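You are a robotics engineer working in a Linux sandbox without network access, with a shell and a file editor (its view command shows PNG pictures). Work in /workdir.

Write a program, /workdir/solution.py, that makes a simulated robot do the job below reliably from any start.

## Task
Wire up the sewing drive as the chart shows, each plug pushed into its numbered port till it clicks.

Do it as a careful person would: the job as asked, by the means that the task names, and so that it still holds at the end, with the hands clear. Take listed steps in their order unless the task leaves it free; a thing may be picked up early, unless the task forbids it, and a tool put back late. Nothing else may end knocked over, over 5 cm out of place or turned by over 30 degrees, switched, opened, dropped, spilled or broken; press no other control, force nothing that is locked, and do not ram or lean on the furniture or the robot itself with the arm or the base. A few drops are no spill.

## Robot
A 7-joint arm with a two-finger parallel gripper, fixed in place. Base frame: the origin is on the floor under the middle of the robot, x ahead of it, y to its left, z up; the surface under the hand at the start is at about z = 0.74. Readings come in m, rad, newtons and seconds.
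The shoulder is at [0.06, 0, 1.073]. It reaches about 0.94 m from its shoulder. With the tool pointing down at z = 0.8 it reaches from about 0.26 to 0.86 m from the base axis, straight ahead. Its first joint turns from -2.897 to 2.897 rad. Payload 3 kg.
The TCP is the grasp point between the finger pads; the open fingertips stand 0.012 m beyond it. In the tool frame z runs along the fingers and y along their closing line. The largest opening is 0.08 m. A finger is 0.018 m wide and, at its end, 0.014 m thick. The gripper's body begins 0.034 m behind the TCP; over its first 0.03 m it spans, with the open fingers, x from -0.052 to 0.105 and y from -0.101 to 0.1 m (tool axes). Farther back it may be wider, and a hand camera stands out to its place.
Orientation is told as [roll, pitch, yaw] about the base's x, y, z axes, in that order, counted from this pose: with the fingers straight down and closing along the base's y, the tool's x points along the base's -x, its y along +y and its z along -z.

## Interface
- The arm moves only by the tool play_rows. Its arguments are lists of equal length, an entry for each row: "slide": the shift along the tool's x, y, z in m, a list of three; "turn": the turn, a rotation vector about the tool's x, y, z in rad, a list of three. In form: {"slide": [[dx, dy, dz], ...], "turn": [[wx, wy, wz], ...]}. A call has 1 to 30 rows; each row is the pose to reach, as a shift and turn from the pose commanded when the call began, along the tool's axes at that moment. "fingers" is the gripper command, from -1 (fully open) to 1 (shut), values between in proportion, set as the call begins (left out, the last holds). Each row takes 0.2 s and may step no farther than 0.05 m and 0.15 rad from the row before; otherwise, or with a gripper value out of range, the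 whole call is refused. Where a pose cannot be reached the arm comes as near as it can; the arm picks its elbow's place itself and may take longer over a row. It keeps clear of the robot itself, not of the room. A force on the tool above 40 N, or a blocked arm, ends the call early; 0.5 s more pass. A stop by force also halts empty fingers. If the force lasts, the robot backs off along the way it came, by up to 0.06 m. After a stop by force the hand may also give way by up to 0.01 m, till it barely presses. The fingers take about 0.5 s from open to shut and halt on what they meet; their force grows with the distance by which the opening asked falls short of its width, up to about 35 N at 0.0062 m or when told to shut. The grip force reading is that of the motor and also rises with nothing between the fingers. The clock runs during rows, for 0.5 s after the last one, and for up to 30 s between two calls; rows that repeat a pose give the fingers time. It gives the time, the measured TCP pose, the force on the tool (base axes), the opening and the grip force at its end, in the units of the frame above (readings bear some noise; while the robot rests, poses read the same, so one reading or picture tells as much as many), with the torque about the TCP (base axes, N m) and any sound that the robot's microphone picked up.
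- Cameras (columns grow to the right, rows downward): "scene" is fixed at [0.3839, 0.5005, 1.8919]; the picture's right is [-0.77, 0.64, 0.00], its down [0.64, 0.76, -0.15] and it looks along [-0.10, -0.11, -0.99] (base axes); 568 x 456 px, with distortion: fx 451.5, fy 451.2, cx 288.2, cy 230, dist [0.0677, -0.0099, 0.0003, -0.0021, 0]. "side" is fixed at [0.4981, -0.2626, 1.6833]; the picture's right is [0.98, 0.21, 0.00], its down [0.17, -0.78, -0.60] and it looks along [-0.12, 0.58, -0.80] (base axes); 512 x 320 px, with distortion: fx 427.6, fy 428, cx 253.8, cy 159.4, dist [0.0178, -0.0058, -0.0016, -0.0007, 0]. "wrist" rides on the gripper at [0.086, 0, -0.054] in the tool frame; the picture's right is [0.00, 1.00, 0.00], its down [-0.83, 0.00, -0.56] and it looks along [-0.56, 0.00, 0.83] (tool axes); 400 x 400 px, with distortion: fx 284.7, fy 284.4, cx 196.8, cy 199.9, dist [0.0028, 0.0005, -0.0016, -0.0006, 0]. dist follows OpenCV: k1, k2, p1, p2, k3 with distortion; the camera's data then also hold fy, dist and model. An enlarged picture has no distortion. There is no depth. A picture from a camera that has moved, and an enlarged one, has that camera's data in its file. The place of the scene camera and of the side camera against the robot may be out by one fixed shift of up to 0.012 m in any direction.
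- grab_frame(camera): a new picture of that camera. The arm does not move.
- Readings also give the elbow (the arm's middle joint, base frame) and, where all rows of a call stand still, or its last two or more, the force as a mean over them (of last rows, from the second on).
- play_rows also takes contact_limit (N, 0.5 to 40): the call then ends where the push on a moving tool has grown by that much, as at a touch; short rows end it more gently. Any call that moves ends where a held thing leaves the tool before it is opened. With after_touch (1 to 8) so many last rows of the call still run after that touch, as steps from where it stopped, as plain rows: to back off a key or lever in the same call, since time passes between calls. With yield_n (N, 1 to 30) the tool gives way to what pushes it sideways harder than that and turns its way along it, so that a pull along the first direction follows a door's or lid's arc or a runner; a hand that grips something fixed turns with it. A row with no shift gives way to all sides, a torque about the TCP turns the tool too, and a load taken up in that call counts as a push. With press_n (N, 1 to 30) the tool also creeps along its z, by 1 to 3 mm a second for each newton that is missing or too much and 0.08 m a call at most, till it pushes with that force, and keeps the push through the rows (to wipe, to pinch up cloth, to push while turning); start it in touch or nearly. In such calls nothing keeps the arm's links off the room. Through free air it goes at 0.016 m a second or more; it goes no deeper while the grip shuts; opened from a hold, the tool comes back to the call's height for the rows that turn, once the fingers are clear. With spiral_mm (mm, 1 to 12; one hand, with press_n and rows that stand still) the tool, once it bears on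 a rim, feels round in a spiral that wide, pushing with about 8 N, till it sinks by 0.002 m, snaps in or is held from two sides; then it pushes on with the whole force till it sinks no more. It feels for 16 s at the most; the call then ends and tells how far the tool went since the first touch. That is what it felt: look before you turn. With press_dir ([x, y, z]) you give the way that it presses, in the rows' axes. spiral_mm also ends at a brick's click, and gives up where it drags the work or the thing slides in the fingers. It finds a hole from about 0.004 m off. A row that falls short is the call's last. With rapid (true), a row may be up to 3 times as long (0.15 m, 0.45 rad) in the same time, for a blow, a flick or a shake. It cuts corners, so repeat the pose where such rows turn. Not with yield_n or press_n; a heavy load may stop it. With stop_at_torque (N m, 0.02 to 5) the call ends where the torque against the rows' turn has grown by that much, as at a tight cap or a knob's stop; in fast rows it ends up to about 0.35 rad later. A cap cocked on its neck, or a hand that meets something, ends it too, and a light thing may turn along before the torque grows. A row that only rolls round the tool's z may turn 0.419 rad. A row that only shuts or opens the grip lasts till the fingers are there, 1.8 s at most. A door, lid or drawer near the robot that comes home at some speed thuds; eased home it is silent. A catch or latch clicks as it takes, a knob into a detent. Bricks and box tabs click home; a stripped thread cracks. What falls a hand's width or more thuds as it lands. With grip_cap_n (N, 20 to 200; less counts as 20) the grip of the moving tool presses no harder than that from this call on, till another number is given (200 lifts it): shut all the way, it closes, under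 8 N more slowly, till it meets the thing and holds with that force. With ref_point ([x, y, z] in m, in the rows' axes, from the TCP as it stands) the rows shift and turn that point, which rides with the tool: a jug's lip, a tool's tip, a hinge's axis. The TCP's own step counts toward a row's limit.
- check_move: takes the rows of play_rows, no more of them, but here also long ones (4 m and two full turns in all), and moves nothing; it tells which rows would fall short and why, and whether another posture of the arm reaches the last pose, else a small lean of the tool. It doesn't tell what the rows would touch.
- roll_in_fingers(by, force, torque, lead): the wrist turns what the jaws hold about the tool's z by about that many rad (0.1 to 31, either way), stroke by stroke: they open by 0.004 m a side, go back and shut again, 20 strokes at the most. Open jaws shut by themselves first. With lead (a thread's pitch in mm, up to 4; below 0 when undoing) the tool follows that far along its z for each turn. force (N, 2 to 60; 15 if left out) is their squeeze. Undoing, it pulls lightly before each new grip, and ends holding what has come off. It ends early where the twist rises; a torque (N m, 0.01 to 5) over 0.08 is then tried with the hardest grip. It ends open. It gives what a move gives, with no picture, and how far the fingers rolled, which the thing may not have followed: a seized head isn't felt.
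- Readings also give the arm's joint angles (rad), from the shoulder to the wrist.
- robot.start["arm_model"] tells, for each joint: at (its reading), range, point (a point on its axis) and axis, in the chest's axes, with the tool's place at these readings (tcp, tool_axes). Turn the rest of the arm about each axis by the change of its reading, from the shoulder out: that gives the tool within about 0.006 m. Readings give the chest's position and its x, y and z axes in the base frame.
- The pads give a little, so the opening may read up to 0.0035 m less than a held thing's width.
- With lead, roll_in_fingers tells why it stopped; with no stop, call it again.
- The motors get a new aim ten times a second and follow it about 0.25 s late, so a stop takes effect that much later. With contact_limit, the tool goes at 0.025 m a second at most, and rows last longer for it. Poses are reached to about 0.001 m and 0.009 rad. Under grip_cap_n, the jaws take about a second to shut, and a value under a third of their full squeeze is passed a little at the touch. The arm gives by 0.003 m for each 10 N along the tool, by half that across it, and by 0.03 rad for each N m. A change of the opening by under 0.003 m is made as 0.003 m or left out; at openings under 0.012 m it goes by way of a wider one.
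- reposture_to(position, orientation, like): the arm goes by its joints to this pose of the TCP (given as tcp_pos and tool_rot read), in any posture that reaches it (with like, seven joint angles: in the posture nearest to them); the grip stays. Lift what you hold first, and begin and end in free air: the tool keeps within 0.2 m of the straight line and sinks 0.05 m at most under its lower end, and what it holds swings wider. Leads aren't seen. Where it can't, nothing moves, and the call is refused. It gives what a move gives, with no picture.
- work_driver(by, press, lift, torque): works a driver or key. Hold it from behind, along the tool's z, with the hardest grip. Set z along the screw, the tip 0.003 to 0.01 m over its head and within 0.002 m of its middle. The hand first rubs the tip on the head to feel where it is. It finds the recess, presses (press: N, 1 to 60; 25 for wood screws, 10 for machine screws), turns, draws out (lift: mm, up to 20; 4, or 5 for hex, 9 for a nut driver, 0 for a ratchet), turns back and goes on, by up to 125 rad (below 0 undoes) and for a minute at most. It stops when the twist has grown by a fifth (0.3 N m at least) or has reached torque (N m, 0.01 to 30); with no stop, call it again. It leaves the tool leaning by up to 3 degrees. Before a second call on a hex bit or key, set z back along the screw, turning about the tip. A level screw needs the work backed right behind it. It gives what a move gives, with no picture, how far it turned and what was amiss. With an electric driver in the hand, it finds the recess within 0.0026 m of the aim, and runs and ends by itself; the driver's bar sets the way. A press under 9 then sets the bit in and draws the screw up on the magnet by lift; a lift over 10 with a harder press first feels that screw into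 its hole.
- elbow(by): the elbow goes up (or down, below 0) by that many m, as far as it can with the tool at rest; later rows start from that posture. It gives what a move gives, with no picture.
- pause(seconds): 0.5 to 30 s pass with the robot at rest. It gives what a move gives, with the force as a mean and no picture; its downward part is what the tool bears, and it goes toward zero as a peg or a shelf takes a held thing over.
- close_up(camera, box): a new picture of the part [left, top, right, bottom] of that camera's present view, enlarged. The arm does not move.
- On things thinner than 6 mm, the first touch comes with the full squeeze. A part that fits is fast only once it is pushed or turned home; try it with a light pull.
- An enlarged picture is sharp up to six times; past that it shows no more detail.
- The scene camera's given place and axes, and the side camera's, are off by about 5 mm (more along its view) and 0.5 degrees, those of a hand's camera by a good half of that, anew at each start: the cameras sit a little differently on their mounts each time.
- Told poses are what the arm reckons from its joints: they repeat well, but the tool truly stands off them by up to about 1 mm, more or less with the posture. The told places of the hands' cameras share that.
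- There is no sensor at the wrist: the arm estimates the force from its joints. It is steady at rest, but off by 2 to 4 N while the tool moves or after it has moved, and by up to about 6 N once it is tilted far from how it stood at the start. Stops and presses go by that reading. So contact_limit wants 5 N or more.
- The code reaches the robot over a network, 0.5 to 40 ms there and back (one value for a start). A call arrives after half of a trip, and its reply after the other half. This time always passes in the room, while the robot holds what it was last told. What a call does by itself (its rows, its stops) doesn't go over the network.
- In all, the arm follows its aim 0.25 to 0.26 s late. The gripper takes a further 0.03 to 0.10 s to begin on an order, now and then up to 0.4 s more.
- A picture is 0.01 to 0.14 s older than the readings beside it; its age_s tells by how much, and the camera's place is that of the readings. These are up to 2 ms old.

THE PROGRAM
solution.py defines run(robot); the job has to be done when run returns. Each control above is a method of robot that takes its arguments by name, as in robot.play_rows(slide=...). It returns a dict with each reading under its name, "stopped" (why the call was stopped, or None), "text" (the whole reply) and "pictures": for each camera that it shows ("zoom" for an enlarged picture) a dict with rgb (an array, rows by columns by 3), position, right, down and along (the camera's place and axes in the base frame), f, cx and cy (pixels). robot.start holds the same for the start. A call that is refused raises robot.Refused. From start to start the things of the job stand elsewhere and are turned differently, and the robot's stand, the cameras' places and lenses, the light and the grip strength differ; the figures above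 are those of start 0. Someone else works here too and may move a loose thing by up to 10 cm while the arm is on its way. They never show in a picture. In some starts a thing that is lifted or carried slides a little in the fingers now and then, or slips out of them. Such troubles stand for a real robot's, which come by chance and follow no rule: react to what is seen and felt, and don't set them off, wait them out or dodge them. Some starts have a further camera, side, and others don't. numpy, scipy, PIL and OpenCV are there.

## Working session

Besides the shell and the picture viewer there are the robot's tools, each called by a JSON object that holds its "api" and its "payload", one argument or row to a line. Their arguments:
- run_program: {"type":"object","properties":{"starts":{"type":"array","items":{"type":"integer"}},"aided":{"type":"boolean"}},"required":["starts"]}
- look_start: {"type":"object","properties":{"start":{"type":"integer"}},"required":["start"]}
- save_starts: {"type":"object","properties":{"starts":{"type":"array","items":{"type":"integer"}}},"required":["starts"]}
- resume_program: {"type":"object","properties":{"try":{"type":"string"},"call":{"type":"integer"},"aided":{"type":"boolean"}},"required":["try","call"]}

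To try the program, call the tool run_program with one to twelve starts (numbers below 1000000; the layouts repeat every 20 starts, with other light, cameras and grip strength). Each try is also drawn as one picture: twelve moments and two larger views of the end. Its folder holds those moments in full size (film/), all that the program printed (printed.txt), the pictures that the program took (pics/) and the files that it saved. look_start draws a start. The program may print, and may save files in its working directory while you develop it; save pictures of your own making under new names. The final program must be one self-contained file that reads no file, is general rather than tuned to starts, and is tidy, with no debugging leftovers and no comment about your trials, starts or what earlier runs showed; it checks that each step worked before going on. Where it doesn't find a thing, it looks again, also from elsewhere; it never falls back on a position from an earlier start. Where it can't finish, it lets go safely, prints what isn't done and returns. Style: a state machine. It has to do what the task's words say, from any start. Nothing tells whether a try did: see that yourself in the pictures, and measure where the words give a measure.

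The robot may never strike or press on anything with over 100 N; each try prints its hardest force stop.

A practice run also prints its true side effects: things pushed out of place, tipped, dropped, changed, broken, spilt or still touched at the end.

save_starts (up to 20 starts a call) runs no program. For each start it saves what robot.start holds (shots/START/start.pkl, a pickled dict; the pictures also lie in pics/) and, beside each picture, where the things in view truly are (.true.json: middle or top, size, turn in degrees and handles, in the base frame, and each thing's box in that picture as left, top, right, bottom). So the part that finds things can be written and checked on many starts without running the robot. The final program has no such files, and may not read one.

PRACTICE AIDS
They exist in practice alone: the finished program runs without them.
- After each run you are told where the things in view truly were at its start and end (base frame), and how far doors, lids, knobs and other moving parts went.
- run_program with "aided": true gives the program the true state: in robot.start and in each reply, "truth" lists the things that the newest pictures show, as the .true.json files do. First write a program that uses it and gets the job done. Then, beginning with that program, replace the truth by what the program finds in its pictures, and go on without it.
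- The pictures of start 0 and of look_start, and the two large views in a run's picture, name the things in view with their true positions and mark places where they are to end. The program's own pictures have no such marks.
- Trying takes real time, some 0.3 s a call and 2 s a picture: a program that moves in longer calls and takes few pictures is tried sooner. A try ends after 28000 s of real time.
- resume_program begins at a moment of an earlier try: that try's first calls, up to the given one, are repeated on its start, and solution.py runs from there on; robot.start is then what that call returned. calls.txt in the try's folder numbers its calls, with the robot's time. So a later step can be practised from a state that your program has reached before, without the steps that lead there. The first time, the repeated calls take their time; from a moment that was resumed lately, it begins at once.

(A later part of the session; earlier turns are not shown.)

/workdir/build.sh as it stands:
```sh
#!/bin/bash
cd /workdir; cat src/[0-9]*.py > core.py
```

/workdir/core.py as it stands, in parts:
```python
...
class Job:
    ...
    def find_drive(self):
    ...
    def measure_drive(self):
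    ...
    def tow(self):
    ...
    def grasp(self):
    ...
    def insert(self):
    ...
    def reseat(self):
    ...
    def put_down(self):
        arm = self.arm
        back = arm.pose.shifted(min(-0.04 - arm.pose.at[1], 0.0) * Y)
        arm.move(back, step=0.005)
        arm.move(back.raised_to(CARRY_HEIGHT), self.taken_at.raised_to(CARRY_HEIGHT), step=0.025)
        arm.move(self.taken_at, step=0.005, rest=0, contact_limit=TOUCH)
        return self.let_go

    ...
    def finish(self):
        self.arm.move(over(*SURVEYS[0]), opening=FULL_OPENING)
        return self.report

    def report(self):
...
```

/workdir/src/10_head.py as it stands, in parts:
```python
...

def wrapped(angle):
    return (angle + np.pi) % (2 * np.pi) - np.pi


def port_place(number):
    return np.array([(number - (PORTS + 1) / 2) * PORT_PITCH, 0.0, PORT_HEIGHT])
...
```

```bash
cd /workdir && cat src/40_plug.py src/45_held.py src/50_chart.py src/60_plan.py
```

```text
# ---------------------------------------------------------------- plugs and leads

def table_colour(view):
    """The median colour of the table in front of the drive."""
    points = grid(-0.1 * Y, X, Y, 0.2, 0.08, 0.004)
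    shown = view.sample(view.rgb, points)[view.shows(points)]
    if len(shown) < 50:
        raise Trouble("the table is not in view")
    return np.median(shown, axis=0)


def log_colours(rgb, table):
    """Hue as two log ratios, and log brightness, all against the table's."""
    floor = 0.07 * table.mean()
    logs = np.log((np.asarray(rgb, np.float32) + floor) / (table + floor))
    return -np.diff(logs, axis=-1), logs.mean(axis=-1)


def colour_covers(rgb, table):
    """For each colour, how much of each pixel a plug or lead of that colour covers."""
    hue, light = log_colours(rgb, table)
    covers = {}
    for name, typical in COLOURS.items():
        typical = np.array(typical)
        share = hue @ typical / (typical @ typical)
        astray = np.linalg.norm(hue - share[..., None] * typical, axis=-1)
        if name == "white":
            cover = np.clip(share, 0, 1) * np.clip((light - 0.05) / 0.3, 0, 1) * np.clip(3 - astray / 0.06, 0, 1)
            cover *= np.clip(4 - 2 * share, 0, 1)
        else:
            cover = np.clip((share - 0.25) / 0.5, 0, 1) * np.clip(3 - astray / 0.12, 0, 1)
        covers[name] = cover.astype(np.float32)
    return covers


def rounded_box(half, rounding=0.0):
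    ways = np.array([way for way in itertools.product((0, 1), repeat=3) if any(way)], float)
    corner = half - rounding + rounding * ways / np.linalg.norm(ways, axis=1, keepdims=True)
    return np.concatenate([corner * signs for signs in itertools.product((-1, 1), repeat=3)])


def cone(*rims):
    angles = np.linspace(0, 2 * np.pi, 16, endpoint=False)
    return np.array([(radius * np.cos(a), y, radius * np.sin(a)) for y, radius in rims for a in angles])


BODY = rounded_box(BODY_HALF, BODY_ROUNDING)
SLEEVE_END = -BODY_HALF[1] - SLEEVE_LENGTH
SLEEVE = cone((-BODY_HALF[1], SLEEVE_RADII[0]), (SLEEVE_END, SLEEVE_RADII[1]))
LEAD_START = cone((SLEEVE_END + 0.001, 0.004), (SLEEVE_END - 0.015, 0.008))


def outside_by(view, shape, pixels):
    """How many pixels these lie outside of a convex shape's outline; below zero inside."""
    projected = view.project(shape)
    hull = projected[cv2.convexHull(projected.astype(np.float32), returnPoints=False).ravel()]
    edges = np.roll(hull, -1, axis=0) - hull
    normals = edges[:, ::-1] * (1, -1) / (np.linalg.norm(edges, axis=1, keepdims=True) + 1e-12)
    return (pixels @ normals.T - (hull * normals).sum(axis=1)).max(axis=1)


def fit_outline(view, covers, colour, guess):
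    """The pose on the table that best fits a plug's outline to its colour, and the share that disagrees."""
    cover = covers[colour]
    others = np.max([other for name, other in covers.items() if name not in (colour, "white")], axis=0)
    others = cv2.dilate(others, np.ones((3, 3)))
    scales = np.array([0.01, 0.01, 0.5])

    def posed(values):
        return guess @ Pose(values[0] * X + values[1] * Y, turned(values[2]))

    def distance(values, pixels):
        pose = posed(values)
        return np.minimum(outside_by(view, pose.place(BODY), pixels), outside_by(view, pose.place(SLEEVE), pixels))

    values = np.zeros(len(scales))
    for band in (0.004, 0.002, 0.0015):
        pose = posed(values)
        per_metre = view.focal[0] / np.linalg.norm(pose.at - view.camera.at)
        width = max(band * per_metre, 2.5)
        corners = view.project(pose.place(np.concatenate([BODY, SLEEVE])))
        low = np.maximum(corners.min(axis=0) - width, 0).astype(int)
        high = np.minimum(corners.max(axis=0) + width + 1, cover.shape[::-1]).astype(int)
        if np.any(high - low < 4):
            return pose, 1.0
        pixels = np.mgrid[low[0]:high[0], low[1]:high[1]].reshape(2, -1).T
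        pixels = pixels[(np.abs(distance(values, pixels)) < width) & (others[pixels[:, 1], pixels[:, 0]] < 0.5)]
        pixels = pixels[outside_by(view, pose.place(LEAD_START), pixels) > 0]
        if len(pixels) < 40:
            return pose, 1.0
        pixels = pixels[::1 + len(pixels) // 2500]
        seen = cover[pixels[:, 1], pixels[:, 0]]

        def misfit(trial):
            drawn = 0.5 - 0.5 * np.tanh(distance(trial, pixels) / (0.3 * width))
            return np.concatenate([drawn - seen, trial / scales])

        fit = least_squares(misfit, values, x_scale=scales, loss="soft_l1", f_scale=0.3, max_nfev=15)
        values = fit.x
    return posed(values), float(np.mean(np.abs(fit.fun[:len(pixels)]) > 0.5))


def plug_pattern(heading, step):
    """Weights for a plug from above: its body and sleeve count for it, the ground beside them against."""
    local = grid(np.zeros(3), X, -Y, 0.03, 0.03, step) @ turned(heading)
    x, y = np.abs(local[..., 0]), local[..., 1]
    body = (x < 0.0075) & (np.abs(y) < 0.0115)
    sleeve = (x < 0.003) & (y < -0.012) & (y > -0.028)
    beside = (x < 0.015) & (y < 0.021) & (y > -0.024) & ((x > 0.0105) | (y > 0.014) | ((y < -0.016) & (x > 0.007)))
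    return (0.8 * body / body.sum() + 0.2 * sleeve / sleeve.sum() - beside / beside.sum()).astype(np.float32)


def spot_loose(view, covers, colour, around, half_width, half_height):
    """What is most like a plug of that colour on the table within this window: how much so, and its rough pose."""
    step = 0.001
    points = grid(np.array([around[0], around[1], 0.012]), X, -Y, half_width, half_height, step)
    top = view.sample(covers[colour], points) * (points[..., 1] < -0.002)
    blobs = cv2.GaussianBlur(top, (0, 0), 5) - cv2.GaussianBlur(top, (0, 0), 15)
    padded = np.pad(top, 38)
    headings = np.radians(np.arange(-100, 101, 10))
    patterns = [plug_pattern(heading, step) for heading in headings]
    found = []
    for _ in range(4):
        row, column = peak(blobs)
        cv2.circle(blobs, (int(column), int(row)), 15, -1, -1)
        window = padded[row:row + 77, column:column + 77]
        scores = np.array([cv2.matchTemplate(window, pattern, cv2.TM_CCORR) for pattern in patterns])
        turn, down, right = peak(scores)
        at = points[row, column] + step * ((right - 8) * X - (down - 8) * Y)
        found.append((scores.max(), Pose(at, turned(headings[turn])).raised_to(BODY_HALF[2])))
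    return max(found, key=lambda spot: spot[0])


def find_loose(view, covers, colour, *window):
    """The pose of the plug of that colour if it lies plainly within this window, else None."""
    score, guess = spot_loose(view, covers, colour, *window)
    if score < 0.45:
        return None
    pose, misfit = fit_outline(view, covers, colour, guess)
    return pose if misfit < 0.25 and pose.at[1] < -0.018 else None


def in_port(view, covers, colour, number):
    """Whether that colour shows where the back of a plug in this port would be."""
    back = grid(home(number).place((0.0, -0.013, 0.005)), X, Y, 0.002, 0.005, 0.001)
    return view.sample(covers[colour], back).mean() > 0.4


def body_edges(sight):
    """Points on the body's outline when it is seen from behind and above, and the ways outward from them."""
    up = np.array([0.0, -sight[2], sight[1]]) / np.linalg.norm(sight[1:])
    core = BODY_HALF - BODY_ROUNDING
    front = core * (0, 1, 1)
    edges = [(front + x * X, up) for x in np.linspace(-0.005, 0.005, 10)]
    for side in (-X, X):
        edges += [(x * side - front, -up) for x in np.linspace(0.004, 0.006, 3)]
        edges += [(core[0] * side - front, np.sin(a) * side - np.cos(a) * up) for a in np.radians((20, 35, 50, 65))]
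        edges += [(core[0] * side - core[1] * Y + z * Z, side) for z in np.linspace(-0.005, 0.005, 5)]
    points, outward = np.array(edges).transpose(1, 0, 2)
    return points + BODY_ROUNDING * outward, outward


def fit_edges(view, table, colour, expected, stages):
    """The shift and lean, from the expected pose, at which the plug's colour ends most sharply at its outline.

    Each stage of the search gives the edges' width, then the span and the count of trials for x, y, z and
    lean. Also gives how plainly the outline shows, from 0 to 1.
    """
    sight = -expected.inverse().place(view.camera.at)
    points, outward = body_edges(sight)
    hue, shade = log_colours(view.rgb, table)
    if colour != "white":
        tint = np.subtract(COLOURS[colour], COLOURS["white"])
        shade = hue @ tint / (tint @ tint)
        points = points - GLOSSY_RIM * outward
    best = np.zeros(4)
    for width, spans, counts in stages:
        image = cv2.GaussianBlur(np.float32(shade), (0, 0), 0.5 * width * view.focal[0] / np.linalg.norm(sight))
        ranges = [np.linspace(-span, span, count) for span, count in zip(spans, counts)]
        trials = best + np.array(list(itertools.product(*ranges)))
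        leans = Rotation.from_rotvec(np.outer(-trials[:, 3], X)).as_matrix()
        inside, outside = (view.sample(image, expected.place(trials[:, None, :3] + (points + way * outward) @ leans))
                           for way in (-width, width))
        scores = np.tanh((inside - outside) / 0.5).mean(axis=1)
        best = trials[np.argmax(scores - 0.02 * np.linalg.norm(trials / (0.004, 0.004, 0.008, 0.4), axis=1))]
    return best[:3], best[3], scores.max()


IN_THE_FINGERS = ((0.0008, (0.0016, 0.006, 0.012, 0.7), (5, 5, 41, 29)),
                  (0.0004, (0.0006, 0.003, 0.0018, 0.08), (5, 9, 19, 11)),
                  (0.0003, (0.0002, 0.0012, 0.0006, 0.03), (5, 9, 13, 9)))
IN_THE_PORT = ((0.001, (0.002, 0.012, 0, 0), (5, 49, 1, 1)),
               (0.0007, (0.001, 0.001, 0, 0), (9, 21, 1, 1)))


# ---------------------------------------------------------------- the chart

CHART_MIDDLE = np.array([0.0, 0.19, 0.14])
CHART_DOWN = -turned(0.0, np.radians(55))[:, 1]
CHART_PITCH = 0.029
PRINT_STRENGTH = 0.8


def chart_wiring(view):
    """The port number of each colour, from the plugs drawn beside the chart's numbered discs."""
    step = 0.0015
    sheet = grid(CHART_MIDDLE, X, CHART_DOWN, 0.28, 0.22, step)
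    discs = find_marks(view, sheet, -ring_pattern(0.005, 0.0125, 0.0165, step), 0.45)
    for column in whole_rows(discs, CHART_PITCH * CHART_DOWN, 0.3):
        pitch = np.linalg.norm(column[PORTS] - column[1]) / (PORTS - 1)
        hues = []
        for disc in column.values():
            swatch = view.sample(view.rgb, grid(disc + 1.7 * pitch * X, X, CHART_DOWN, 0.006, 0.004, step))
            around = view.sample(view.rgb, grid(disc + 2.8 * pitch * X, X, CHART_DOWN, 0.008, pitch / 2, step))
            paper = np.percentile(around, 70, axis=(0, 1))
            hues.append(log_colours(np.median(swatch, axis=(0, 1)), paper)[0])
        typical = PRINT_STRENGTH * (np.array(list(COLOURS.values())) - COLOURS["white"])
        misses = np.linalg.norm(np.array(hues)[:, None] - typical, axis=-1)
        rows, colours = linear_sum_assignment(misses)
        if misses[rows, colours].max() < 0.5:
            return {list(COLOURS)[colour]: int(row) + 1 for row, colour in zip(rows, colours)}
    return {}


# ---------------------------------------------------------------- room for the fingers

GRASP_LEAN = np.radians(12)
GRASP_HEIGHT = 0.0185       # of the TCP: the fingertips stay above leads that lie on the table
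SWEEP_HEIGHT = 0.0325       # the fingertips are above a loose plug, but below a seated plug's lead
HOVER_HEIGHT = 0.065
CARRY_HEIGHT = 0.085
CLEAR_HEIGHT = 0.115
PINCH_OPENING = 0.016
TOW_LENGTH = 0.035

# What of the hand stands out ahead of the fingers, lower than the drive's lid.
HAND_FRONT = np.array([(-0.1, 0.02, 0.0), (-0.013, 0.042, 0.0), (0.013, 0.042, 0.0), (0.1, 0.02, 0.0)])

FOOTPRINT = np.array([
    (side * radius, y, 0.0) for side in (-1, 0, 1)
    for first, last, radius in ((SLEEVE_END, -BODY_HALF[1], SLEEVE_RADII[1] + 0.001),
                                (-BODY_HALF[1], BODY_HALF[1], BODY_HALF[0]),
                                (BODY_HALF[1], BODY_HALF[1] + PIN_LENGTH, PIN_RADIUS))
    for y in np.linspace(first, last, 7)])


def room_for(fingers, points, half_width, half_length=FINGER_WIDTH / 2):
    """How far these points keep from a rectangle at the fingers' pose, seen from above; below zero inside."""
    beyond = np.abs(fingers.inverse().place(points)[:, :2]) - (half_width, half_length)
    gaps = np.linalg.norm(np.maximum(beyond, 0), axis=1) + np.minimum(beyond.max(axis=1), 0)
    return gaps.min(initial=1.0)


def clears_drive(fingers, margin=0.002):
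    return fingers.place(HAND_FRONT)[:, 1].max() < -margin


def footprints(plugs):
    return np.array([plug.place(FOOTPRINT) for plug in plugs]).reshape(-1, 3)


def choose_grasp(plug, neighbours):
    """The fingers' pose and opening that keep best off the plug and its neighbours, with the room left."""
    obstacles = footprints(neighbours)
    options = []
    for back, side, opening in itertools.product((0.003, 0.005, 0.0015), (0, 0.001, -0.001), (0.022, 0.0205)):
        fingers = plug @ Pose(side * X - back * Y, np.eye(3))
        room = min(opening / 2 - BODY_HALF[0] - abs(side),
                   room_for(fingers, obstacles, opening / 2 + FINGER_THICKNESS))
        options.append((round(room, 4), fingers, opening))
    return max(options, key=lambda option: option[0])


def lead_when_seated(plug, number):
    """Roughly where this loose plug's lead will hang once the plug is in that port."""
    back = np.arange(0.035, 0.15, 0.003)
    x = port_place(number)[0]
    swing = np.interp(back, (0.05, 0.08, 0.125, 0.16), (0.0, 0.08, 0.45, 1.0))
    return np.column_stack([x + swing * (plug.at[0] - x), -back, np.zeros_like(back)])


def best_order(loose, wiring):
    """The order in which plugs hem each other in least, and the fewest leads come to hang over loose ones."""
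    cost = {}
    for first, later in itertools.permutations(loose, 2):
        lead = loose[later].inverse().place(lead_when_seated(loose[first], wiring[first]))
        overhang = max(0.029 - np.abs(lead[np.abs(lead[:, 1]) < 0.016, 0]).min(initial=1.0), 0.0)
        stiffness = np.interp(-loose[later].at[1], (0.045, 0.09), (3.0, 1.0))
        squeeze = max(0.002 - choose_grasp(loose[first], [loose[later]])[0], 0.0)
        cost[first, later] = stiffness * overhang ** 2 + 100 * squeeze ** 2
    return min(itertools.permutations(loose), key=lambda order: sum(map(cost.get, itertools.combinations(order, 2))))


def raised_leads(view, covers, seated, colour, plug):
    """Points near this plug where other leads hang from their ports, or lie across it."""
    found = [np.zeros((0, 3))]
    for other in covers.keys() - {colour}:
        points = grid(plug.at + 0.01 * Z, X, Y, 0.075, 0.06, 0.0015)
        shown = points[view.sample(covers[other], points) > 0.6]
        if room_for(plug, shown, 0.003, BODY_HALF[1]) < 0:
            found.append(shown[np.linalg.norm(shown - plug.at, axis=1) < 0.04])
        if other in seated:
            reach = np.linalg.norm((points - port_place(seated[other]))[..., :2], axis=-1)
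            points[..., 2] = np.interp(reach, (0.04, 0.06, 0.09, 0.15), (0.040, 0.038, 0.031, 0.004))
            found.append(points[(view.sample(covers[other], points) > 0.6) & (points[..., 2] > 0.012)])
    found = np.concatenate(found)
    return found[found[:, 1] < -0.025]


def way_in(fingers, leads):
    """Where the shut fingers can come down between raised leads, so as to slide over the plug from there."""
    def merit(entry):
        return min(room_for(entry, leads, FINGER_THICKNESS), 0.005) - 0.1 * np.linalg.norm(entry.at - fingers.at)

    offsets = grid(np.zeros(3), X, Y, 0.044, 0.024, 0.002).reshape(-1, 3)
    entries = [fingers @ Pose(offset, np.eye(3)) for offset in offsets]
    return max([fingers, *filter(clears_drive, entries)], key=merit)


def trace_lead(view, covers, colour, plug):
    """Poses along what shows of a loose plug's lead, from its sleeve's end on, each headed toward the plug."""
    place, found = plug @ Pose((SLEEVE_END - 0.001) * Y, np.eye(3)), []
    for height in np.interp(np.arange(20), (0, 8), (BODY_HALF[2], LEAD_RADIUS)):
        place = place.raised_to(height)
        if view.sample(covers[colour], grid(place.at, X, Y, 0.003, 0.003, 0.001)).max() > 0.5:
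            found.append(place)
        bends = np.linspace(-0.6, 0.6, 25)
        ways = np.array([-turned(place.heading + bend)[:, 1] for bend in bends])
        weights = view.sample(covers[colour], place.at + np.multiply.outer((0.006, 0.009, 0.012), ways)).mean(axis=0)
        axes = turned(place.heading + np.average(bends, weights=weights ** 2 + 0.001))
        place = Pose(place.at - 0.006 * axes[:, 1], axes)
    return found


def choose_tow(view, covers, colour, plug, neighbours):
    """The fingers' poses before and after towing a plug by its lead to where it is easier to take."""
    table = grid(plug.raised_to(LEAD_RADIUS).at - 0.08 * Y, X, Y, 0.12, 0.12, 0.002)
    others = np.max([view.sample(cover, table) for other, cover in covers.items() if other != colour], axis=0)
    obstacles = np.concatenate([footprints(neighbours), table[others > 0.6]])
    options = []
    for place, heading in itertools.product(trace_lead(view, covers, colour, plug), (0.0, -0.6, 0.6)):
        pinch = Pose(place.at, turned(np.clip(place.heading, -0.5, 0.5)))
        if abs(place.heading) < 1.0 and clears_drive(pinch, 0.015):
            pull = -TOW_LENGTH * turned(heading)[:, 1]
            rooms = (room_for(pinch, obstacles, PINCH_OPENING / 2 + FINGER_THICKNESS),
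                     room_for(Pose(pinch.at + pull / 2, turned(heading)), obstacles, FINGER_THICKNESS, 0.027),
                     room_for(plug.shifted(pull), obstacles, 0.025))
            merit = np.minimum(rooms, 0.002) @ (1.0, 0.6, 0.2) - 0.04 * np.linalg.norm(pinch.at - plug.at)
            options.append((merit - 0.003 * abs(heading - place.heading), pinch, Pose(pinch.at + pull, np.eye(3))))
    if not options:
        raise Trouble("there is no place to take its lead")
    return max(options, key=lambda option: option[0])[1:]


def tool_at(fingers, height, lean=GRASP_LEAN):
    return Pose(np.array([*fingers.at[:2], height]), tool_axes(fingers.heading, lean))
```

```bash
cd /workdir && cat src/70_arm.py src/80_job.py
```

```text
# ---------------------------------------------------------------- the arm

class Arm:
    """Moves the tool and looks through the hand's camera, in the drive's frame."""

    def __init__(self, robot):
        self.robot = robot
        self.reading = robot.start
        self.frame = SAME
        self.mount = SAME
        self.clasping = False       # the fingers were last told to close on something
        self.clicked = False        # a click was heard since they were

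    @property
    def pose(self):
        axes = Rotation.from_euler("xyz", self.reading["tool_rot"]).as_matrix() @ np.diag([-1.0, 1.0, -1.0])
        return self.frame.inverse() @ Pose(np.array(self.reading["tcp_pos"]), axes)

    @property
    def force(self):
        return self.frame.axes.T @ self.reading["wrist_force"]

    @property
    def opening(self):
        return self.reading["width"]

    @property
    def holding(self):
        return self.clasping and self.opening > 0.001

    def move(self, *targets, step=0.035, rest=1, opening=None, **options):
        """Goes through these poses on straight lines. Tells whether it was not stopped."""
        origin = self.pose
        path, last = [], origin
        for target in targets:
            shift = target.at - last.at
            turn = Rotation.from_matrix(last.axes.T @ target.axes).as_rotvec()
            count = int(np.ceil(max(np.linalg.norm(shift) / step, np.linalg.norm(turn) / 0.12, 1)))
            path += [Pose(last.at + share * shift, last.axes @ Rotation.from_rotvec(share * turn).as_matrix())
                     for share in np.arange(1, count + 1) / count]
            path += [target] * rest
            last = target
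        if opening is not None:
            self.clasping = False
            options["fingers"] = float(1 - 2 * opening / FULL_OPENING)
        while path:
            rows = [origin.inverse() @ pose for pose in path[:30]]
            origin, path = path[len(rows) - 1], path[30:]
            self.reading = self.robot.play_rows(
                slide=[row.at.tolist() for row in rows],
                turn=[Rotation.from_matrix(row.axes).as_rotvec().tolist() for row in rows], **options)
            self.clicked |= bool(re.search("^heard.*(snap|click)", self.reading["text"], re.MULTILINE))
            if self.reading["stopped"]:
                return False
        return True

    def travel(self, *targets, **options):
        """A move that has to arrive."""
        if not self.move(*targets, **options):
            raise Trouble(self.reading["stopped"])
        if np.linalg.norm(targets[-1].at - self.pose.at) > 0.01:
            raise Trouble("the arm can't get there")

    def feel(self, *targets):
        """Goes slowly, where nothing firm should be in the way."""
        self.travel(*targets, step=0.005, rest=0, contact_limit=TOUCH)

    def settle(self, target):
        """Takes out what is left of the distance to a pose nearby."""
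        for _ in range(2):
            if np.linalg.norm(target.at - self.pose.at) > 0.0005:
                self.move(target, rest=0)

    def grip(self, opening):
        self.move(self.pose, rest=2, opening=opening)

    def clasp(self):
        self.clicked = False
        self.grip(SHUT)
        self.clasping = True

    def look(self):
        return View(self.robot.grab_frame(camera="wrist")["pictures"]["wrist"], self.frame, self.mount)

    def look_closely(self, points):
        """An enlarged picture of the part of the present view that holds these points."""
        view = self.look()
        pixels = view.project(points)
        size = view.rgb.shape[0]
        half = min(np.ptp(pixels, axis=0).max() / 2, size / 2 - 1)
        middle = np.clip((pixels.min(axis=0) + pixels.max(axis=0)) / 2, half, size - half - 1)
        box = [int(value) for value in (*(middle - half), *(middle + half))]
        return View(self.robot.close_up(camera="wrist", box=box)["pictures"]["zoom"], self.frame, self.mount)


def over(x, y, height):
    """The tool's pose from which the hand's camera looks down on this spot from that height."""
    axes = tool_axes(0.0, np.radians(-20))
    return Pose(np.array([x, y, height]) - axes @ CAMERA_IN_TOOL, axes)




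# ---------------------------------------------------------------- the job

# Where the tool stands to look: x, y, z, and its heading and lean in degrees.
PORT_LOOKS = ((0.04, -0.06, 0.16, 40, 0), (-0.04, -0.06, 0.16, -40, 0), (0.0, -0.07, 0.12, 0, 25))
CHART_LOOKS = ((0.0, -0.02, 0.31, 0, 30), (-0.08, -0.05, 0.31, 0, 30), (0.08, -0.05, 0.31, 0, 30),
               (0.0, -0.1, 0.33, 0, 30))
# Where the camera stands to look down: x, y, z.
SURVEYS = ((0.0, -0.12, 0.36), (-0.13, -0.09, 0.26), (0.13, -0.09, 0.26), (0.0, -0.16, 0.26))
WORKING_AREA = (0.25, 0.14)  # half its width and depth, about such a spot

GRIPPED = (0.0135, 0.0170)  # the openings read with a plug's body between the pads
STANDOFF = 0.018            # before its seat, where a plug is aimed
ABOVE_RING = 0.011          # over its seat, where a held plug shows against the drive's black face
PUSH = 30.0
SNAG = 12.0
MOST_PICKS = 10
MOST_RESEATS = 3
MOST_TROUBLES = 40


class Job:
    """A state machine: each state is a method that returns the next one, or raises Trouble.

    find_drive > measure_drive > read_chart > survey > study > grasp > carry > aim > insert > let_go > survey
    > ... > inspect > finish. By the way: tow (a plug that can't be taken where it lies), put_down (one that
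    has slid in the fingers), reseat (one that is in its port but not home) and recover (after any trouble).
    """

    def __init__(self, robot):
        self.robot = robot
        self.arm = Arm(robot)
        self.outlooks = [name for name in ("scene", "side") if name in robot.start["pictures"]] + [0, 45, 0, -45]
        self.table = None           # its colour
        self.wiring = {}            # port numbers by colour
        self.loose = {}             # poses on the table by colour
        self.seated = {}            # port numbers of the plugs that are in their ports
        self.latched = set()        # colours whose click was heard
        self.picks, self.fumbles, self.reseats = Counter(), Counter(), Counter()
        self.troubles = 0
        self.colour = None          # of the plug being worked on
        self.plug = None            # its pose when last seen
        self.neighbours = []        # the poses of the loose plugs near it
        self.leads = None           # points on the raised leads near it
        self.way_out = []           # the places by which the fingers came in between those leads
        self.held = None            # its pose in the tool's frame, while it is carried
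        self.taken_at = None        # the tool's pose from which it was lifted

    def run(self):
        state = self.find_drive
        while state:
            try:
                state = state()
            except (Trouble, self.robot.Refused) as trouble:
                print(f"{state.__name__} {self.colour or ''}: {str(trouble).split(';')[0]}")
                self.troubles += 1
                state = self.recover if self.troubles <= MOST_TROUBLES + 1 else self.report

    # -- finding out

    def find_drive(self):
        outlook = self.outlooks.pop(0)
        if isinstance(outlook, str):
            picture = self.robot.start["pictures"][outlook]
        else:
            x, y, _ = self.robot.start["tcp_pos"]
            self.arm.frame = Pose(NOMINAL_TABLE * Z, turned(np.arctan2(-x, y) + np.radians(outlook)))
            picture = self.look_from(0.0, 0.45, 0.38, 0, 0).picture
        score, frame = find_lids(View(picture), (0.0, 0.0), 1.0, np.radians(np.arange(0, 360, 5)))[0]
        if score < 0.52:
            raise Trouble("the drive is not in view")
        self.arm.frame = frame
        return self.measure_drive

    def measure_drive(self):
        arm = self.arm
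        arm.travel(Pose(np.array([0.0, -0.09, arm.pose.at[2]]), tool_axes(0.0, 0.0)))
        picture = self.look_from(0.0, -0.09, 0.23, 0, 0).picture
        headings = arm.frame.heading + np.radians(np.arange(-9, 10, 1.5))
        view = View(picture, find_lids(View(picture), arm.frame.at, 0.25, headings)[0][1])
        sightings = [sighting(view, next(whole_rows(find_rings(view, 0.025), PORT_PITCH * X, 0.15), {}))]
        arm.frame, arm.mount, misfit = fit_drive(sightings, view.frame)
        for look in PORT_LOOKS:
            view = self.look_from(*look)
            sightings.append(sighting(view, numbered(find_rings(view, 0.01))))
            arm.frame, arm.mount, misfit = fit_drive(sightings, arm.frame)
        if misfit > 0.6:
            raise Trouble("the pictures of the ports disagree")
        return self.read_chart

    def read_chart(self):
        for look in CHART_LOOKS:
            self.wiring = chart_wiring(self.look_from(*look))
            if self.wiring:
                print("chart:", ", ".join(f"{number} {colour}" for colour, number in self.wiring.items()))
                return self.survey
        raise Trouble("the chart can't be read")

    def survey(self):
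        """Finds every plug, in its port or on the table, and chooses the next."""
        self.loose, self.seated = {}, {}
        missing = dict(self.wiring)
        sights = []
        for x, y, height in SURVEYS:
            view, covers = self.look_down(x, y, height)
            sights.append((view, covers))
            for colour, number in missing.items():
                shows_in_port = in_port(view, covers, colour, number)
                if not (shows_in_port and colour in self.latched) and (
                        plug := find_loose(view, covers, colour, view.camera.at, *WORKING_AREA)):
                    self.loose[colour] = plug
                    self.latched.discard(colour)
                elif shows_in_port:
                    self.seated[colour] = number
            missing = {colour: number for colour, number in missing.items() if colour not in self.loose | self.seated}
            if not missing:
                break
        for colour in missing.keys() - self.latched:
            score, guess = spot_loose(*sights[0], colour, SURVEYS[0], *WORKING_AREA)
            if score > 0.2:
                self.loose[colour] = guess
        order = [colour for colour in best_order(self.loose, self.wiring) if self.picks[colour] < MOST_PICKS]
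        if not order or any(self.reseats[colour] < MOST_RESEATS for colour in self.seated.keys() - self.latched):
            return self.inspect
        self.colour = order[0]
        self.picks[self.colour] += 1
        return self.study

    def study(self):
        """Looks closely at the chosen plug and at what is near it, and decides how to take it."""
        last_seen = self.loose.pop(self.colour)
        for aside in (0.0, 0.05, -0.05):
            x, y, _ = last_seen.at + aside * X
            view, covers = self.look_down(x, y, 0.21 + 0.01 * self.picks[self.colour])
            if seen := find_loose(view, covers, self.colour, last_seen.at, 0.11, 0.11):
                break
        self.plug = seen or last_seen
        self.neighbours = [find_loose(view, covers, colour, other.at, 0.035, 0.035) or other
                           for colour, other in self.loose.items() if np.linalg.norm(other.at - self.plug.at) < 0.09]
        self.leads = raised_leads(view, covers, self.seated, self.colour, self.plug)
        room, fingers, _ = choose_grasp(self.plug, self.neighbours)
        within_reach = room >= 0 and clears_drive(fingers) and abs(fingers.heading) < 0.8
        return self.grasp if seen and within_reach and self.fumbles[self.colour] < 2 else self.tow

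    # -- plugging in

    def tow(self):
        arm = self.arm
        self.fumbles[self.colour] = 0
        view, covers = self.look_down(self.plug.at[0], self.plug.at[1] - 0.09, 0.25)
        pinch, goal = choose_tow(view, covers, self.colour, self.plug, self.neighbours)
        self.leads = raised_leads(view, covers, self.seated, self.colour, pinch.raised_to(BODY_HALF[2]))
        self.slide_over(pinch, PINCH_OPENING, 0.0)
        arm.move(tool_at(pinch, FINGERTIP - 0.003, 0.0), step=0.002, rest=0, contact_limit=TOUCH)
        arm.clasp()
        if not arm.holding:
            raise Trouble("the fingers missed the lead")
        arm.feel(arm.pose.shifted(0.003 * Z), tool_at(goal, arm.pose.at[2] + 0.003, 0.0))
        return self.let_go

    def grasp(self):
        arm = self.arm
        self.fumbles[self.colour] += 1
        _, fingers, opening = choose_grasp(self.plug, self.neighbours)
        self.slide_over(fingers, opening, GRASP_LEAN)
        arm.move(tool_at(fingers, GRASP_HEIGHT), step=0.005, rest=0, contact_limit=TOUCH)
        if arm.pose.at[2] > GRASP_HEIGHT + 0.003:
            raise Trouble("a finger came down on something")
        self.close_on(Pose(fingers.at + fingers.axes[:, 1] * fingers.inverse().place(self.plug.at)[1], fingers.axes),
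                      tool_at(fingers, arm.pose.at[2]))
        self.fumbles[self.colour] = 0
        self.taken_at = tool_at(fingers, GRASP_HEIGHT)
        if room_for(self.plug @ Pose(0.006 * Y, np.eye(3)), self.leads, BODY_HALF[0], 0.02) < 0:
            self.taken_at = self.taken_at.shifted(-0.026 * fingers.axes[:, 1])
            arm.travel(self.taken_at.shifted(0.002 * Z), step=0.008)
        return self.carry

    def carry(self):
        ready = self.tool_before_seat(STANDOFF + 0.003).shifted(ABOVE_RING * Z)
        way = self.taken_at.raised_to(CARRY_HEIGHT), ready.shifted(-0.006 * Y).raised_to(CARRY_HEIGHT)
        self.way_out = []
        may_snag = room_for(self.plug, self.leads, 0.025, 0.03) < 0
        self.arm.travel(*way, step=0.025, **({"contact_limit": SNAG} if may_snag else {}))
        self.arm.travel(ready, step=0.01)
        return self.aim

    def aim(self):
        """Sees how the plug sits in the fingers by now, and lines it up with its port."""
        arm = self.arm
        if arm.opening < GRIPPED[0]:
            raise Trouble("the plug has slipped out of the fingers")
        expected = arm.pose @ self.held
        view = arm.look_closely(expected.place(rounded_box(np.array([0.018, 0.024, 0.018]))))
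        shift, lean, plainness = fit_edges(view, self.table, self.colour, expected, IN_THE_FINGERS)
        if plainness > 0.5 and abs(lean) < 0.17 and abs(shift[2]) < 0.005 and -0.003 < shift[1] < 0.006:
            self.held = self.held @ Pose(shift, turned(0.0, lean))
        elif plainness > 0.5 or self.picks[self.colour] < 3:
            raise Trouble("the plug has slid in the fingers")
        ready = self.tool_before_seat(STANDOFF)
        arm.travel(ready, step=0.005)
        arm.settle(ready)
        return self.insert

    def insert(self):
        arm = self.arm
        arm.move(self.tool_before_seat(-0.004), step=0.001, rest=2, contact_limit=22.0)
        if not arm.clicked and arm.holding:
            arm.move(arm.pose, rest=5, press_n=PUSH, spiral_mm=4.0, press_dir=(arm.pose.axes.T @ Y).tolist())
        if arm.clicked:
            self.latched.add(self.colour)
            print(f"the {self.colour} plug clicked into port {self.wiring[self.colour]}")
        elif (self.tool_before_seat(0.0).at - arm.pose.at)[1] > PIN_LENGTH / 2:
            raise Trouble("the pin did not go in")
        return self.let_go

    def let_go(self):
        """Frees the hand. It leaves by the way it came, so that leads which it pushed aside go slack."""
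        arm = self.arm
        if arm.clasping:
            arm.move(arm.pose.shifted(0.0002 * arm.force))
            arm.grip(max(arm.opening + 0.006, PINCH_OPENING))
        if self.way_out:
            way = [Pose(at, arm.pose.axes).raised_to(max(arm.pose.at[2], SWEEP_HEIGHT))
                   for at in (arm.pose.at, *self.way_out)]
            arm.move(*way, way[-1].raised_to(CLEAR_HEIGHT), step=0.005, rest=0, contact_limit=SNAG)
        arm.move(arm.pose.raised_to(max(arm.pose.at[2], CLEAR_HEIGHT)), step=0.015)
        self.held, self.way_out = None, []
        return self.survey if self.troubles <= MOST_TROUBLES else self.finish

    # -- checking and putting right

    def inspect(self):
        """Measures how far each plug stands out of its port."""
        gaps = {}
        for side in (-1, 1):
            view, _ = self.look_down(0.05 * side, -0.06, 0.22)
            for colour, number in self.seated.items():
                if colour not in gaps and side * port_place(number)[0] >= 0:
                    gaps[colour] = -fit_edges(view, self.table, colour, home(number), IN_THE_PORT)[0][1]
        usual = min(np.median([*gaps.values(), 0.001]), 0.002)
        for colour, gap in gaps.items():
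            if gap > usual + 0.0025 or colour not in self.latched:
                if self.reseats[colour] < MOST_RESEATS:
                    self.reseats[colour] += 1
                    self.colour, self.plug = colour, home(self.seated[colour]).shifted((usual - gap) * Y)
                    return self.reseat
                self.latched.discard(colour)
        return self.finish

    def reseat(self):
        arm = self.arm
        tool = tool_at(self.plug.shifted(-0.004 * Y), PORT_HEIGHT - BODY_HALF[2] + GRASP_HEIGHT)
        arm.travel(tool.raised_to(CLEAR_HEIGHT), tool.raised_to(CARRY_HEIGHT), opening=0.0215)
        arm.settle(tool.raised_to(CARRY_HEIGHT))
        arm.feel(tool)
        self.taken_at = tool_at(self.plug.shifted(-0.05 * Y), GRASP_HEIGHT)
        self.close_on(self.plug, arm.pose)
        return self.insert

    def put_down(self):
        arm = self.arm
        back = arm.pose.shifted(min(-0.04 - arm.pose.at[1], 0.0) * Y)
        arm.move(back, step=0.005)
        arm.move(back.raised_to(CARRY_HEIGHT), self.taken_at.raised_to(CARRY_HEIGHT), step=0.025)
        arm.move(self.taken_at, step=0.005, rest=0, contact_limit=TOUCH)
        return self.let_go

    def recover(self):
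        if not self.wiring:
            return self.find_drive if self.outlooks else self.report
        return self.put_down if self.held and self.arm.holding else self.let_go

    def finish(self):
        self.arm.move(over(*SURVEYS[0]), opening=FULL_OPENING)
        return self.report

    def report(self):
        done = self.latched & self.seated.keys()
        if not self.wiring:
            print("not done: nothing is plugged in, as the drive or its chart could not be made out")
        for colour in self.wiring.keys() - done:
            print(f"not done: the {colour} plug is not home in port {self.wiring[colour]}")
        if len(done) == PORTS:
            print("done: all plugs are home in their ports")

    # -- what the states share

    def look_from(self, x, y, z, heading, lean):
        self.arm.travel(Pose(np.array([x, y, z]), tool_axes(np.radians(heading), np.radians(lean))))
        return self.arm.look()

    def look_down(self, x, y, height):
        self.arm.travel(over(x, y, height), opening=FULL_OPENING)
        view = self.arm.look()
        if self.table is None:
            self.table = table_colour(view)
        return view, colour_covers(view.rgb, self.table)

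    def slide_over(self, fingers, opening, lean):
        """Brings the shut fingers in low from the side and opens them there, so that no raised lead gets between."""
        arm = self.arm
        entry = way_in(fingers, self.leads)
        arm.travel(tool_at(entry, CLEAR_HEIGHT, lean), tool_at(entry, HOVER_HEIGHT, lean), opening=SHUT)
        self.way_out = [entry.at]
        arm.feel(tool_at(entry, SWEEP_HEIGHT, lean), tool_at(fingers, SWEEP_HEIGHT, lean))
        self.way_out = [fingers.at, entry.at]
        arm.grip(opening)
        arm.settle(tool_at(fingers, SWEEP_HEIGHT, lean))

    def close_on(self, plug, tool):
        self.arm.clasp()
        if not GRIPPED[0] < self.arm.opening < GRIPPED[1]:
            raise Trouble("the fingers did not close on the plug alone")
        self.held = tool.inverse() @ plug

    def tool_before_seat(self, distance):
        return (home(self.wiring[self.colour]) @ self.held.inverse()).shifted(-distance * Y)


def run(robot):
    Job(robot).run()
```

```bash
cd /workdir && python - <<'EOF'
import re
def sub(path, old, new):
    s=open(path).read()
    assert s.count(old)==1,(path,old,s.count(old))
    open(path,'w').write(s.replace(old,new))
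sub('src/10_head.py','''def wrapped(angle):
    return (angle + np.pi) % (2 * np.pi) - np.pi


''','')
sub('src/80_job.py','''PUSH = 30.0
SNAG = 12.0
''','''PUSH = 30.0                 # N, on a plug that has not clicked by itself
SNAG = 12.0                 # N, at which a move among leads is stopped
''')
sub('src/80_job.py','''    > ... > inspect > finish. By the way: tow (a plug that can't be taken where it lies), put_down (one that
    has slid in the fingers), reseat (one that is in its port but not home) and recover (after any trouble).
''','''    > ... > inspect > finish > report. Side branches: tow (a plug that can't be taken where it lies), put_down
    (one that has slid in the fingers), reseat (one that is in its port but not home), recover (after any trouble).
''')
sub('src/80_job.py','''    def find_drive(self):
''','''    def find_drive(self):
        """Finds the drive roughly: by a fixed camera, else by the hand's camera, turned this way and that."""
''')
sub('src/80_job.py','''    def measure_drive(self):
''','''    def measure_drive(self):
        """Sights the ports from several sides, which also tells how the hand's camera sits on its mount."""
''')
sub('src/80_job.py','''    def tow(self):
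''','''    def tow(self):
        """Draws the plug a little way by its lead, which straightens it and frees it from its neighbours."""
''')
sub('src/80_job.py','''    def grasp(self):
''','''    def grasp(self):
        """Takes the plug by the sides of its body, and backs it out from under any lead that hangs over it."""
''')
sub('src/80_job.py','''    def insert(self):
''','''    def insert(self):
        """Pushes the plug straight in; without a click, feels for the hole and pushes harder."""
''')
sub('src/80_job.py','''    def reseat(self):
''','''    def reseat(self):
        """Takes hold of a plug in its port, to push it again."""
''')
sub('src/80_job.py','''    def put_down(self):
''','''    def put_down(self):
        """Lays the held plug back where it was taken from."""
''')
s=open('src/70_arm.py').read().rstrip('\n')+'\n\n\n'
open('src/70_arm.py','w').write(s)
s=open('src/80_job.py').read().lstrip('\n')
open('src/80_job.py','w').write(s.rstrip('\n')+'\n')
EOF
./build.sh; awk 'length>120' core.py; python -c "import core"; python -m pyflakes core.py 2>/dev/null; python -m pycodestyle --max-line-length=120 core.py 2>/dev/null | head; cat devlog.py; cat h_order.py; cat h_drop.py; cat summ.py; ls; cat core.py devlog.py > solution.py
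```

```text
# ================= development logging (not part of the final program)
import pickle
def fmt(p): return 'None' if p is None else '(%.1f %.1f %.1f h%.1f)'%(*(p.at*1e3),np.degrees(p.heading))
class Tap:
    def __init__(s,robot):
        s._r=robot; s.start=robot.start; s.Refused=robot.Refused; s.truth=None; s.job=None; s.pics=[]; s.out=open('out.txt','w'); s.state='';s.n=0
    def say(s,*x): builtins.print(*x,file=s.out,flush=True)
    def __getattr__(s,n):
        f=getattr(s._r,n)
        def g(**kw):
            r=f(**kw); a=s.job.arm; s.n+=1
            if r.get('pictures') and 'truth' in r: s.truth=r['truth']
            if n in('grab_frame','close_up'):
                for p in r['pictures'].values(): s.pics.append((s.state+':'+str(s.job.colour),p,a.frame.at,a.frame.axes,a.mount.at,a.mount.axes,a.pose.at,a.pose.axes,s.truth))
                s.say('   #%d pic %d'%(s.n,len(s.pics)-1), 'true',fmt(s.true_plug(s.job.colour)) if s.job.colour else '')
            elif 'tcp_pos' in r:
                old=a.reading; a.reading=r
                h=[l for l in r['text'].splitlines() if l.startswith('heard')]
                s.say('   #%d t%.0f'%(s.n,r['t']),np.round(a.pose.at*1e3,1),'F',a.force.round(1),'w%.1f'%(a.opening*1e3),*h,(r['stopped'] or '').split(';')[0][15:70],*[k for k in kw if k not in('slide','turn','press_dir')])
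                pass
                a.reading=old
            return r
        return g
    def true_plug(s,c):
        T=s.truth['things'] if isinstance(s.truth,dict) else s.truth
        for t in T or []:
            if t['name']==c+' plug': return s.job.arm.frame.inverse()@Pose(np.array(t['centre']),turned(np.radians(t['yaw'])))
STATES='find_drive measure_drive read_chart survey study grasp carry aim insert let_go inspect tow reseat finish put_down recover'.split()
def run(robot):
    tap=Tap(robot); job=Job(tap); tap.job=job; go(tap,job)
def go(tap,job):
    def wrap(name):
        f=getattr(job,name)
        def g():
            tap.state=name; tap.say(name,job.colour)
            if name in BEFORE: BEFORE[name](job,tap)
            try:
                r=f()
                if name in('study','aim'): tap.say('   plug',fmt(job.plug if name=='study' else job.arm.pose@job.held),'' if name=='study' else 'tool lean %.1f'%np.degrees(np.arcsin(job.arm.pose.axes[1,2])))
                return r
            except Exception as e: tap.say('  !!',repr(e)[:90]); raise
        g.__name__=name; setattr(job,name,g)
    for name in STATES:
        if hasattr(job,name): wrap(name)
    try: job.run()
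    finally: pickle.dump(tap.pics,open('pics.pkl','wb'))
BEFORE={}

import builtins
def print(*a):
    if 'clicked into' not in a[0] and a[0]!='chart:': builtins.print(*a)
def best_order(loose,wiring): return sorted(loose,key=wiring.get)

def _drop(job,tap):
    global RNG
    if job.colour in DROPPED: return
    DROPPED.add(job.colour)
    if RNG is None: RNG=np.random.default_rng(int(tap.start['pictures']['wrist']['rgb'].sum())%100000)
    a=job.arm; ready=job.tool_before_seat(STANDOFF+0.003).shifted(ABOVE_RING*Z)
    P=[job.taken_at.raised_to(CARRY_HEIGHT), ready.shifted(-0.006*Y).raised_to(CARRY_HEIGHT), ready, job.tool_before_seat(STANDOFF)]
    u=RNG.choice([RNG.uniform(0,1),RNG.uniform(1,3)]); k=int(u); f=u-k
    last=Pose(P[k].at*(1-f)+P[k+1].at*f,P[k+1].axes)
    def carry():
        job.carry=old; job.way_out=[]
        a.travel(*P[:k+1],last,step=0.025); a.grip(0.024); a.look(); a.clasp()
        tap.say('   * drop %s u=%.1f ->'%(job.colour,u),fmt(tap.true_plug(job.colour))); raise Trouble('x')
    old=job.carry; carry()
RNG=None; DROPPED=set(); BEFORE['carry']=_drop
_p=print
def print(*a):
    if not a[0].endswith(': x'): _p(*a)
import sys,glob,re
for d in sorted(sum((glob.glob('runs/'+a+'*') for a in sys.argv[1:]),[])):
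    L=open(d+'/out.txt').read().splitlines(); ev=[]; st=''; order=[]
    for l in L:
        if l and l[0]!=' ':
            st=l
            if l.split()[0] in('drag','tow','reseat','put_down'): ev.append(l)
            if l.startswith('study'): order.append(l.split()[1][:2])
        elif '!!' in l: ev.append(st+' !'+l[13:75].replace('stopped in row','row').replace('the force on the tool','F').split('changed')[0])
        elif 'spiral' in l: ev.append(st+' spiral'+(' snap' if 'snap' in l else ''))
        elif 'heard' in l and 'snap' not in l and 'thud' not in l: ev.append(st+' '+re.search(r'heard: \w+',l).group())
        elif st.startswith(('let_go','finish')) and 'force on the tool' in l: ev.append(st+' STOP')
    print(d[5:],' '.join(order),'|','; '.join(ev))
build.sh
core.py
dev.py
devlog.py
exp1.py
geo.py
h_drag.py
h_drop.py
h_order.py
h_prof.py
h_sp.py
h_x.py
hook1.py
lib0.py
mkres.py
mont.py
pics
runs
shots
show.py
slips.py
solution.py
src
src_v1
start0
summ.py
t2.py
t3.py
t_aim.py
t_box.py
t_chart.py
t_col.py
t_false.py
t_gap.py
t_held.py
t_held2.py
t_lay.py
t_marg.py
t_plan.py
t_ring.py
t_spot.py
v
```

{"api": "run_program", "payload": {
  "starts": [5],
  "aided": true
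}}

```text
start 5: the program ran to its end; ended at 254 s after 175 calls; force stops 0; side effects: none; picture: runs/022_start5/film.png
truly, at the start (base frame, m): red lead middle [0.339, 0.537, 0.744]; red plug middle [0.412, 0.516, 0.748], turned -51.0 degrees; yellow lead middle [0.313, 0.527, 0.744]; yellow plug middle [0.444, 0.49, 0.748], turned -47.0 degrees; green lead middle [0.278, 0.523, 0.743]; green plug middle [0.477, 0.454, 0.748], turned -47.0 degrees; white lead middle [0.238, 0.51, 0.743]; white plug middle [0.474, 0.396, 0.748], turned -52.0 degrees; blue lead middle [0.608, 0.247, 0.744]; blue plug middle [0.565, 0.295, 0.748], turned -39.0 degrees; orange lead middle [0.617, 0.214, 0.743]; orange plug middle [0.596, 0.362, 0.748], turned -49.0 degrees; purple lead middle [0.615, 0.176, 0.743]; purple plug middle [0.558, 0.394, 0.748], turned -39.0 degrees
truly, at the end (base frame, m): red lead middle [0.378, 0.538, 0.756]; red plug middle [0.47, 0.548, 0.78], turned -45.0 degrees; yellow lead middle [0.384, 0.511, 0.754]; yellow plug middle [0.544, 0.473, 0.78], turned -45.0 degrees; green lead middle [0.289, 0.543, 0.748]; green plug middle [0.495, 0.523, 0.78], turned -45.0 degrees; white lead middle [0.292, 0.524, 0.748]; white plug middle [0.569, 0.449, 0.78], turned -45.0 degrees; blue lead middle [0.61, 0.305, 0.757]; blue plug middle [0.618, 0.399, 0.78], turned -45.0 degrees; orange lead middle [0.611, 0.253, 0.752]; orange plug middle [0.594, 0.424, 0.78], turned -45.0 degrees; purple lead middle [0.587, 0.258, 0.749]; purple plug middle [0.519, 0.498, 0.78], turned -45.0 degrees; wiring chart middle [0.693, 0.633, 0.873], turned -45.0 degrees
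carry red: stopped in row 5: the held thing left the tool
done: all plugs are home in their ports
```

```bash
cd /workdir && ./build.sh && cp core.py solution.py && cp -r src src_v2 && wc -l solution.py
```

```text
1058 solution.py
```

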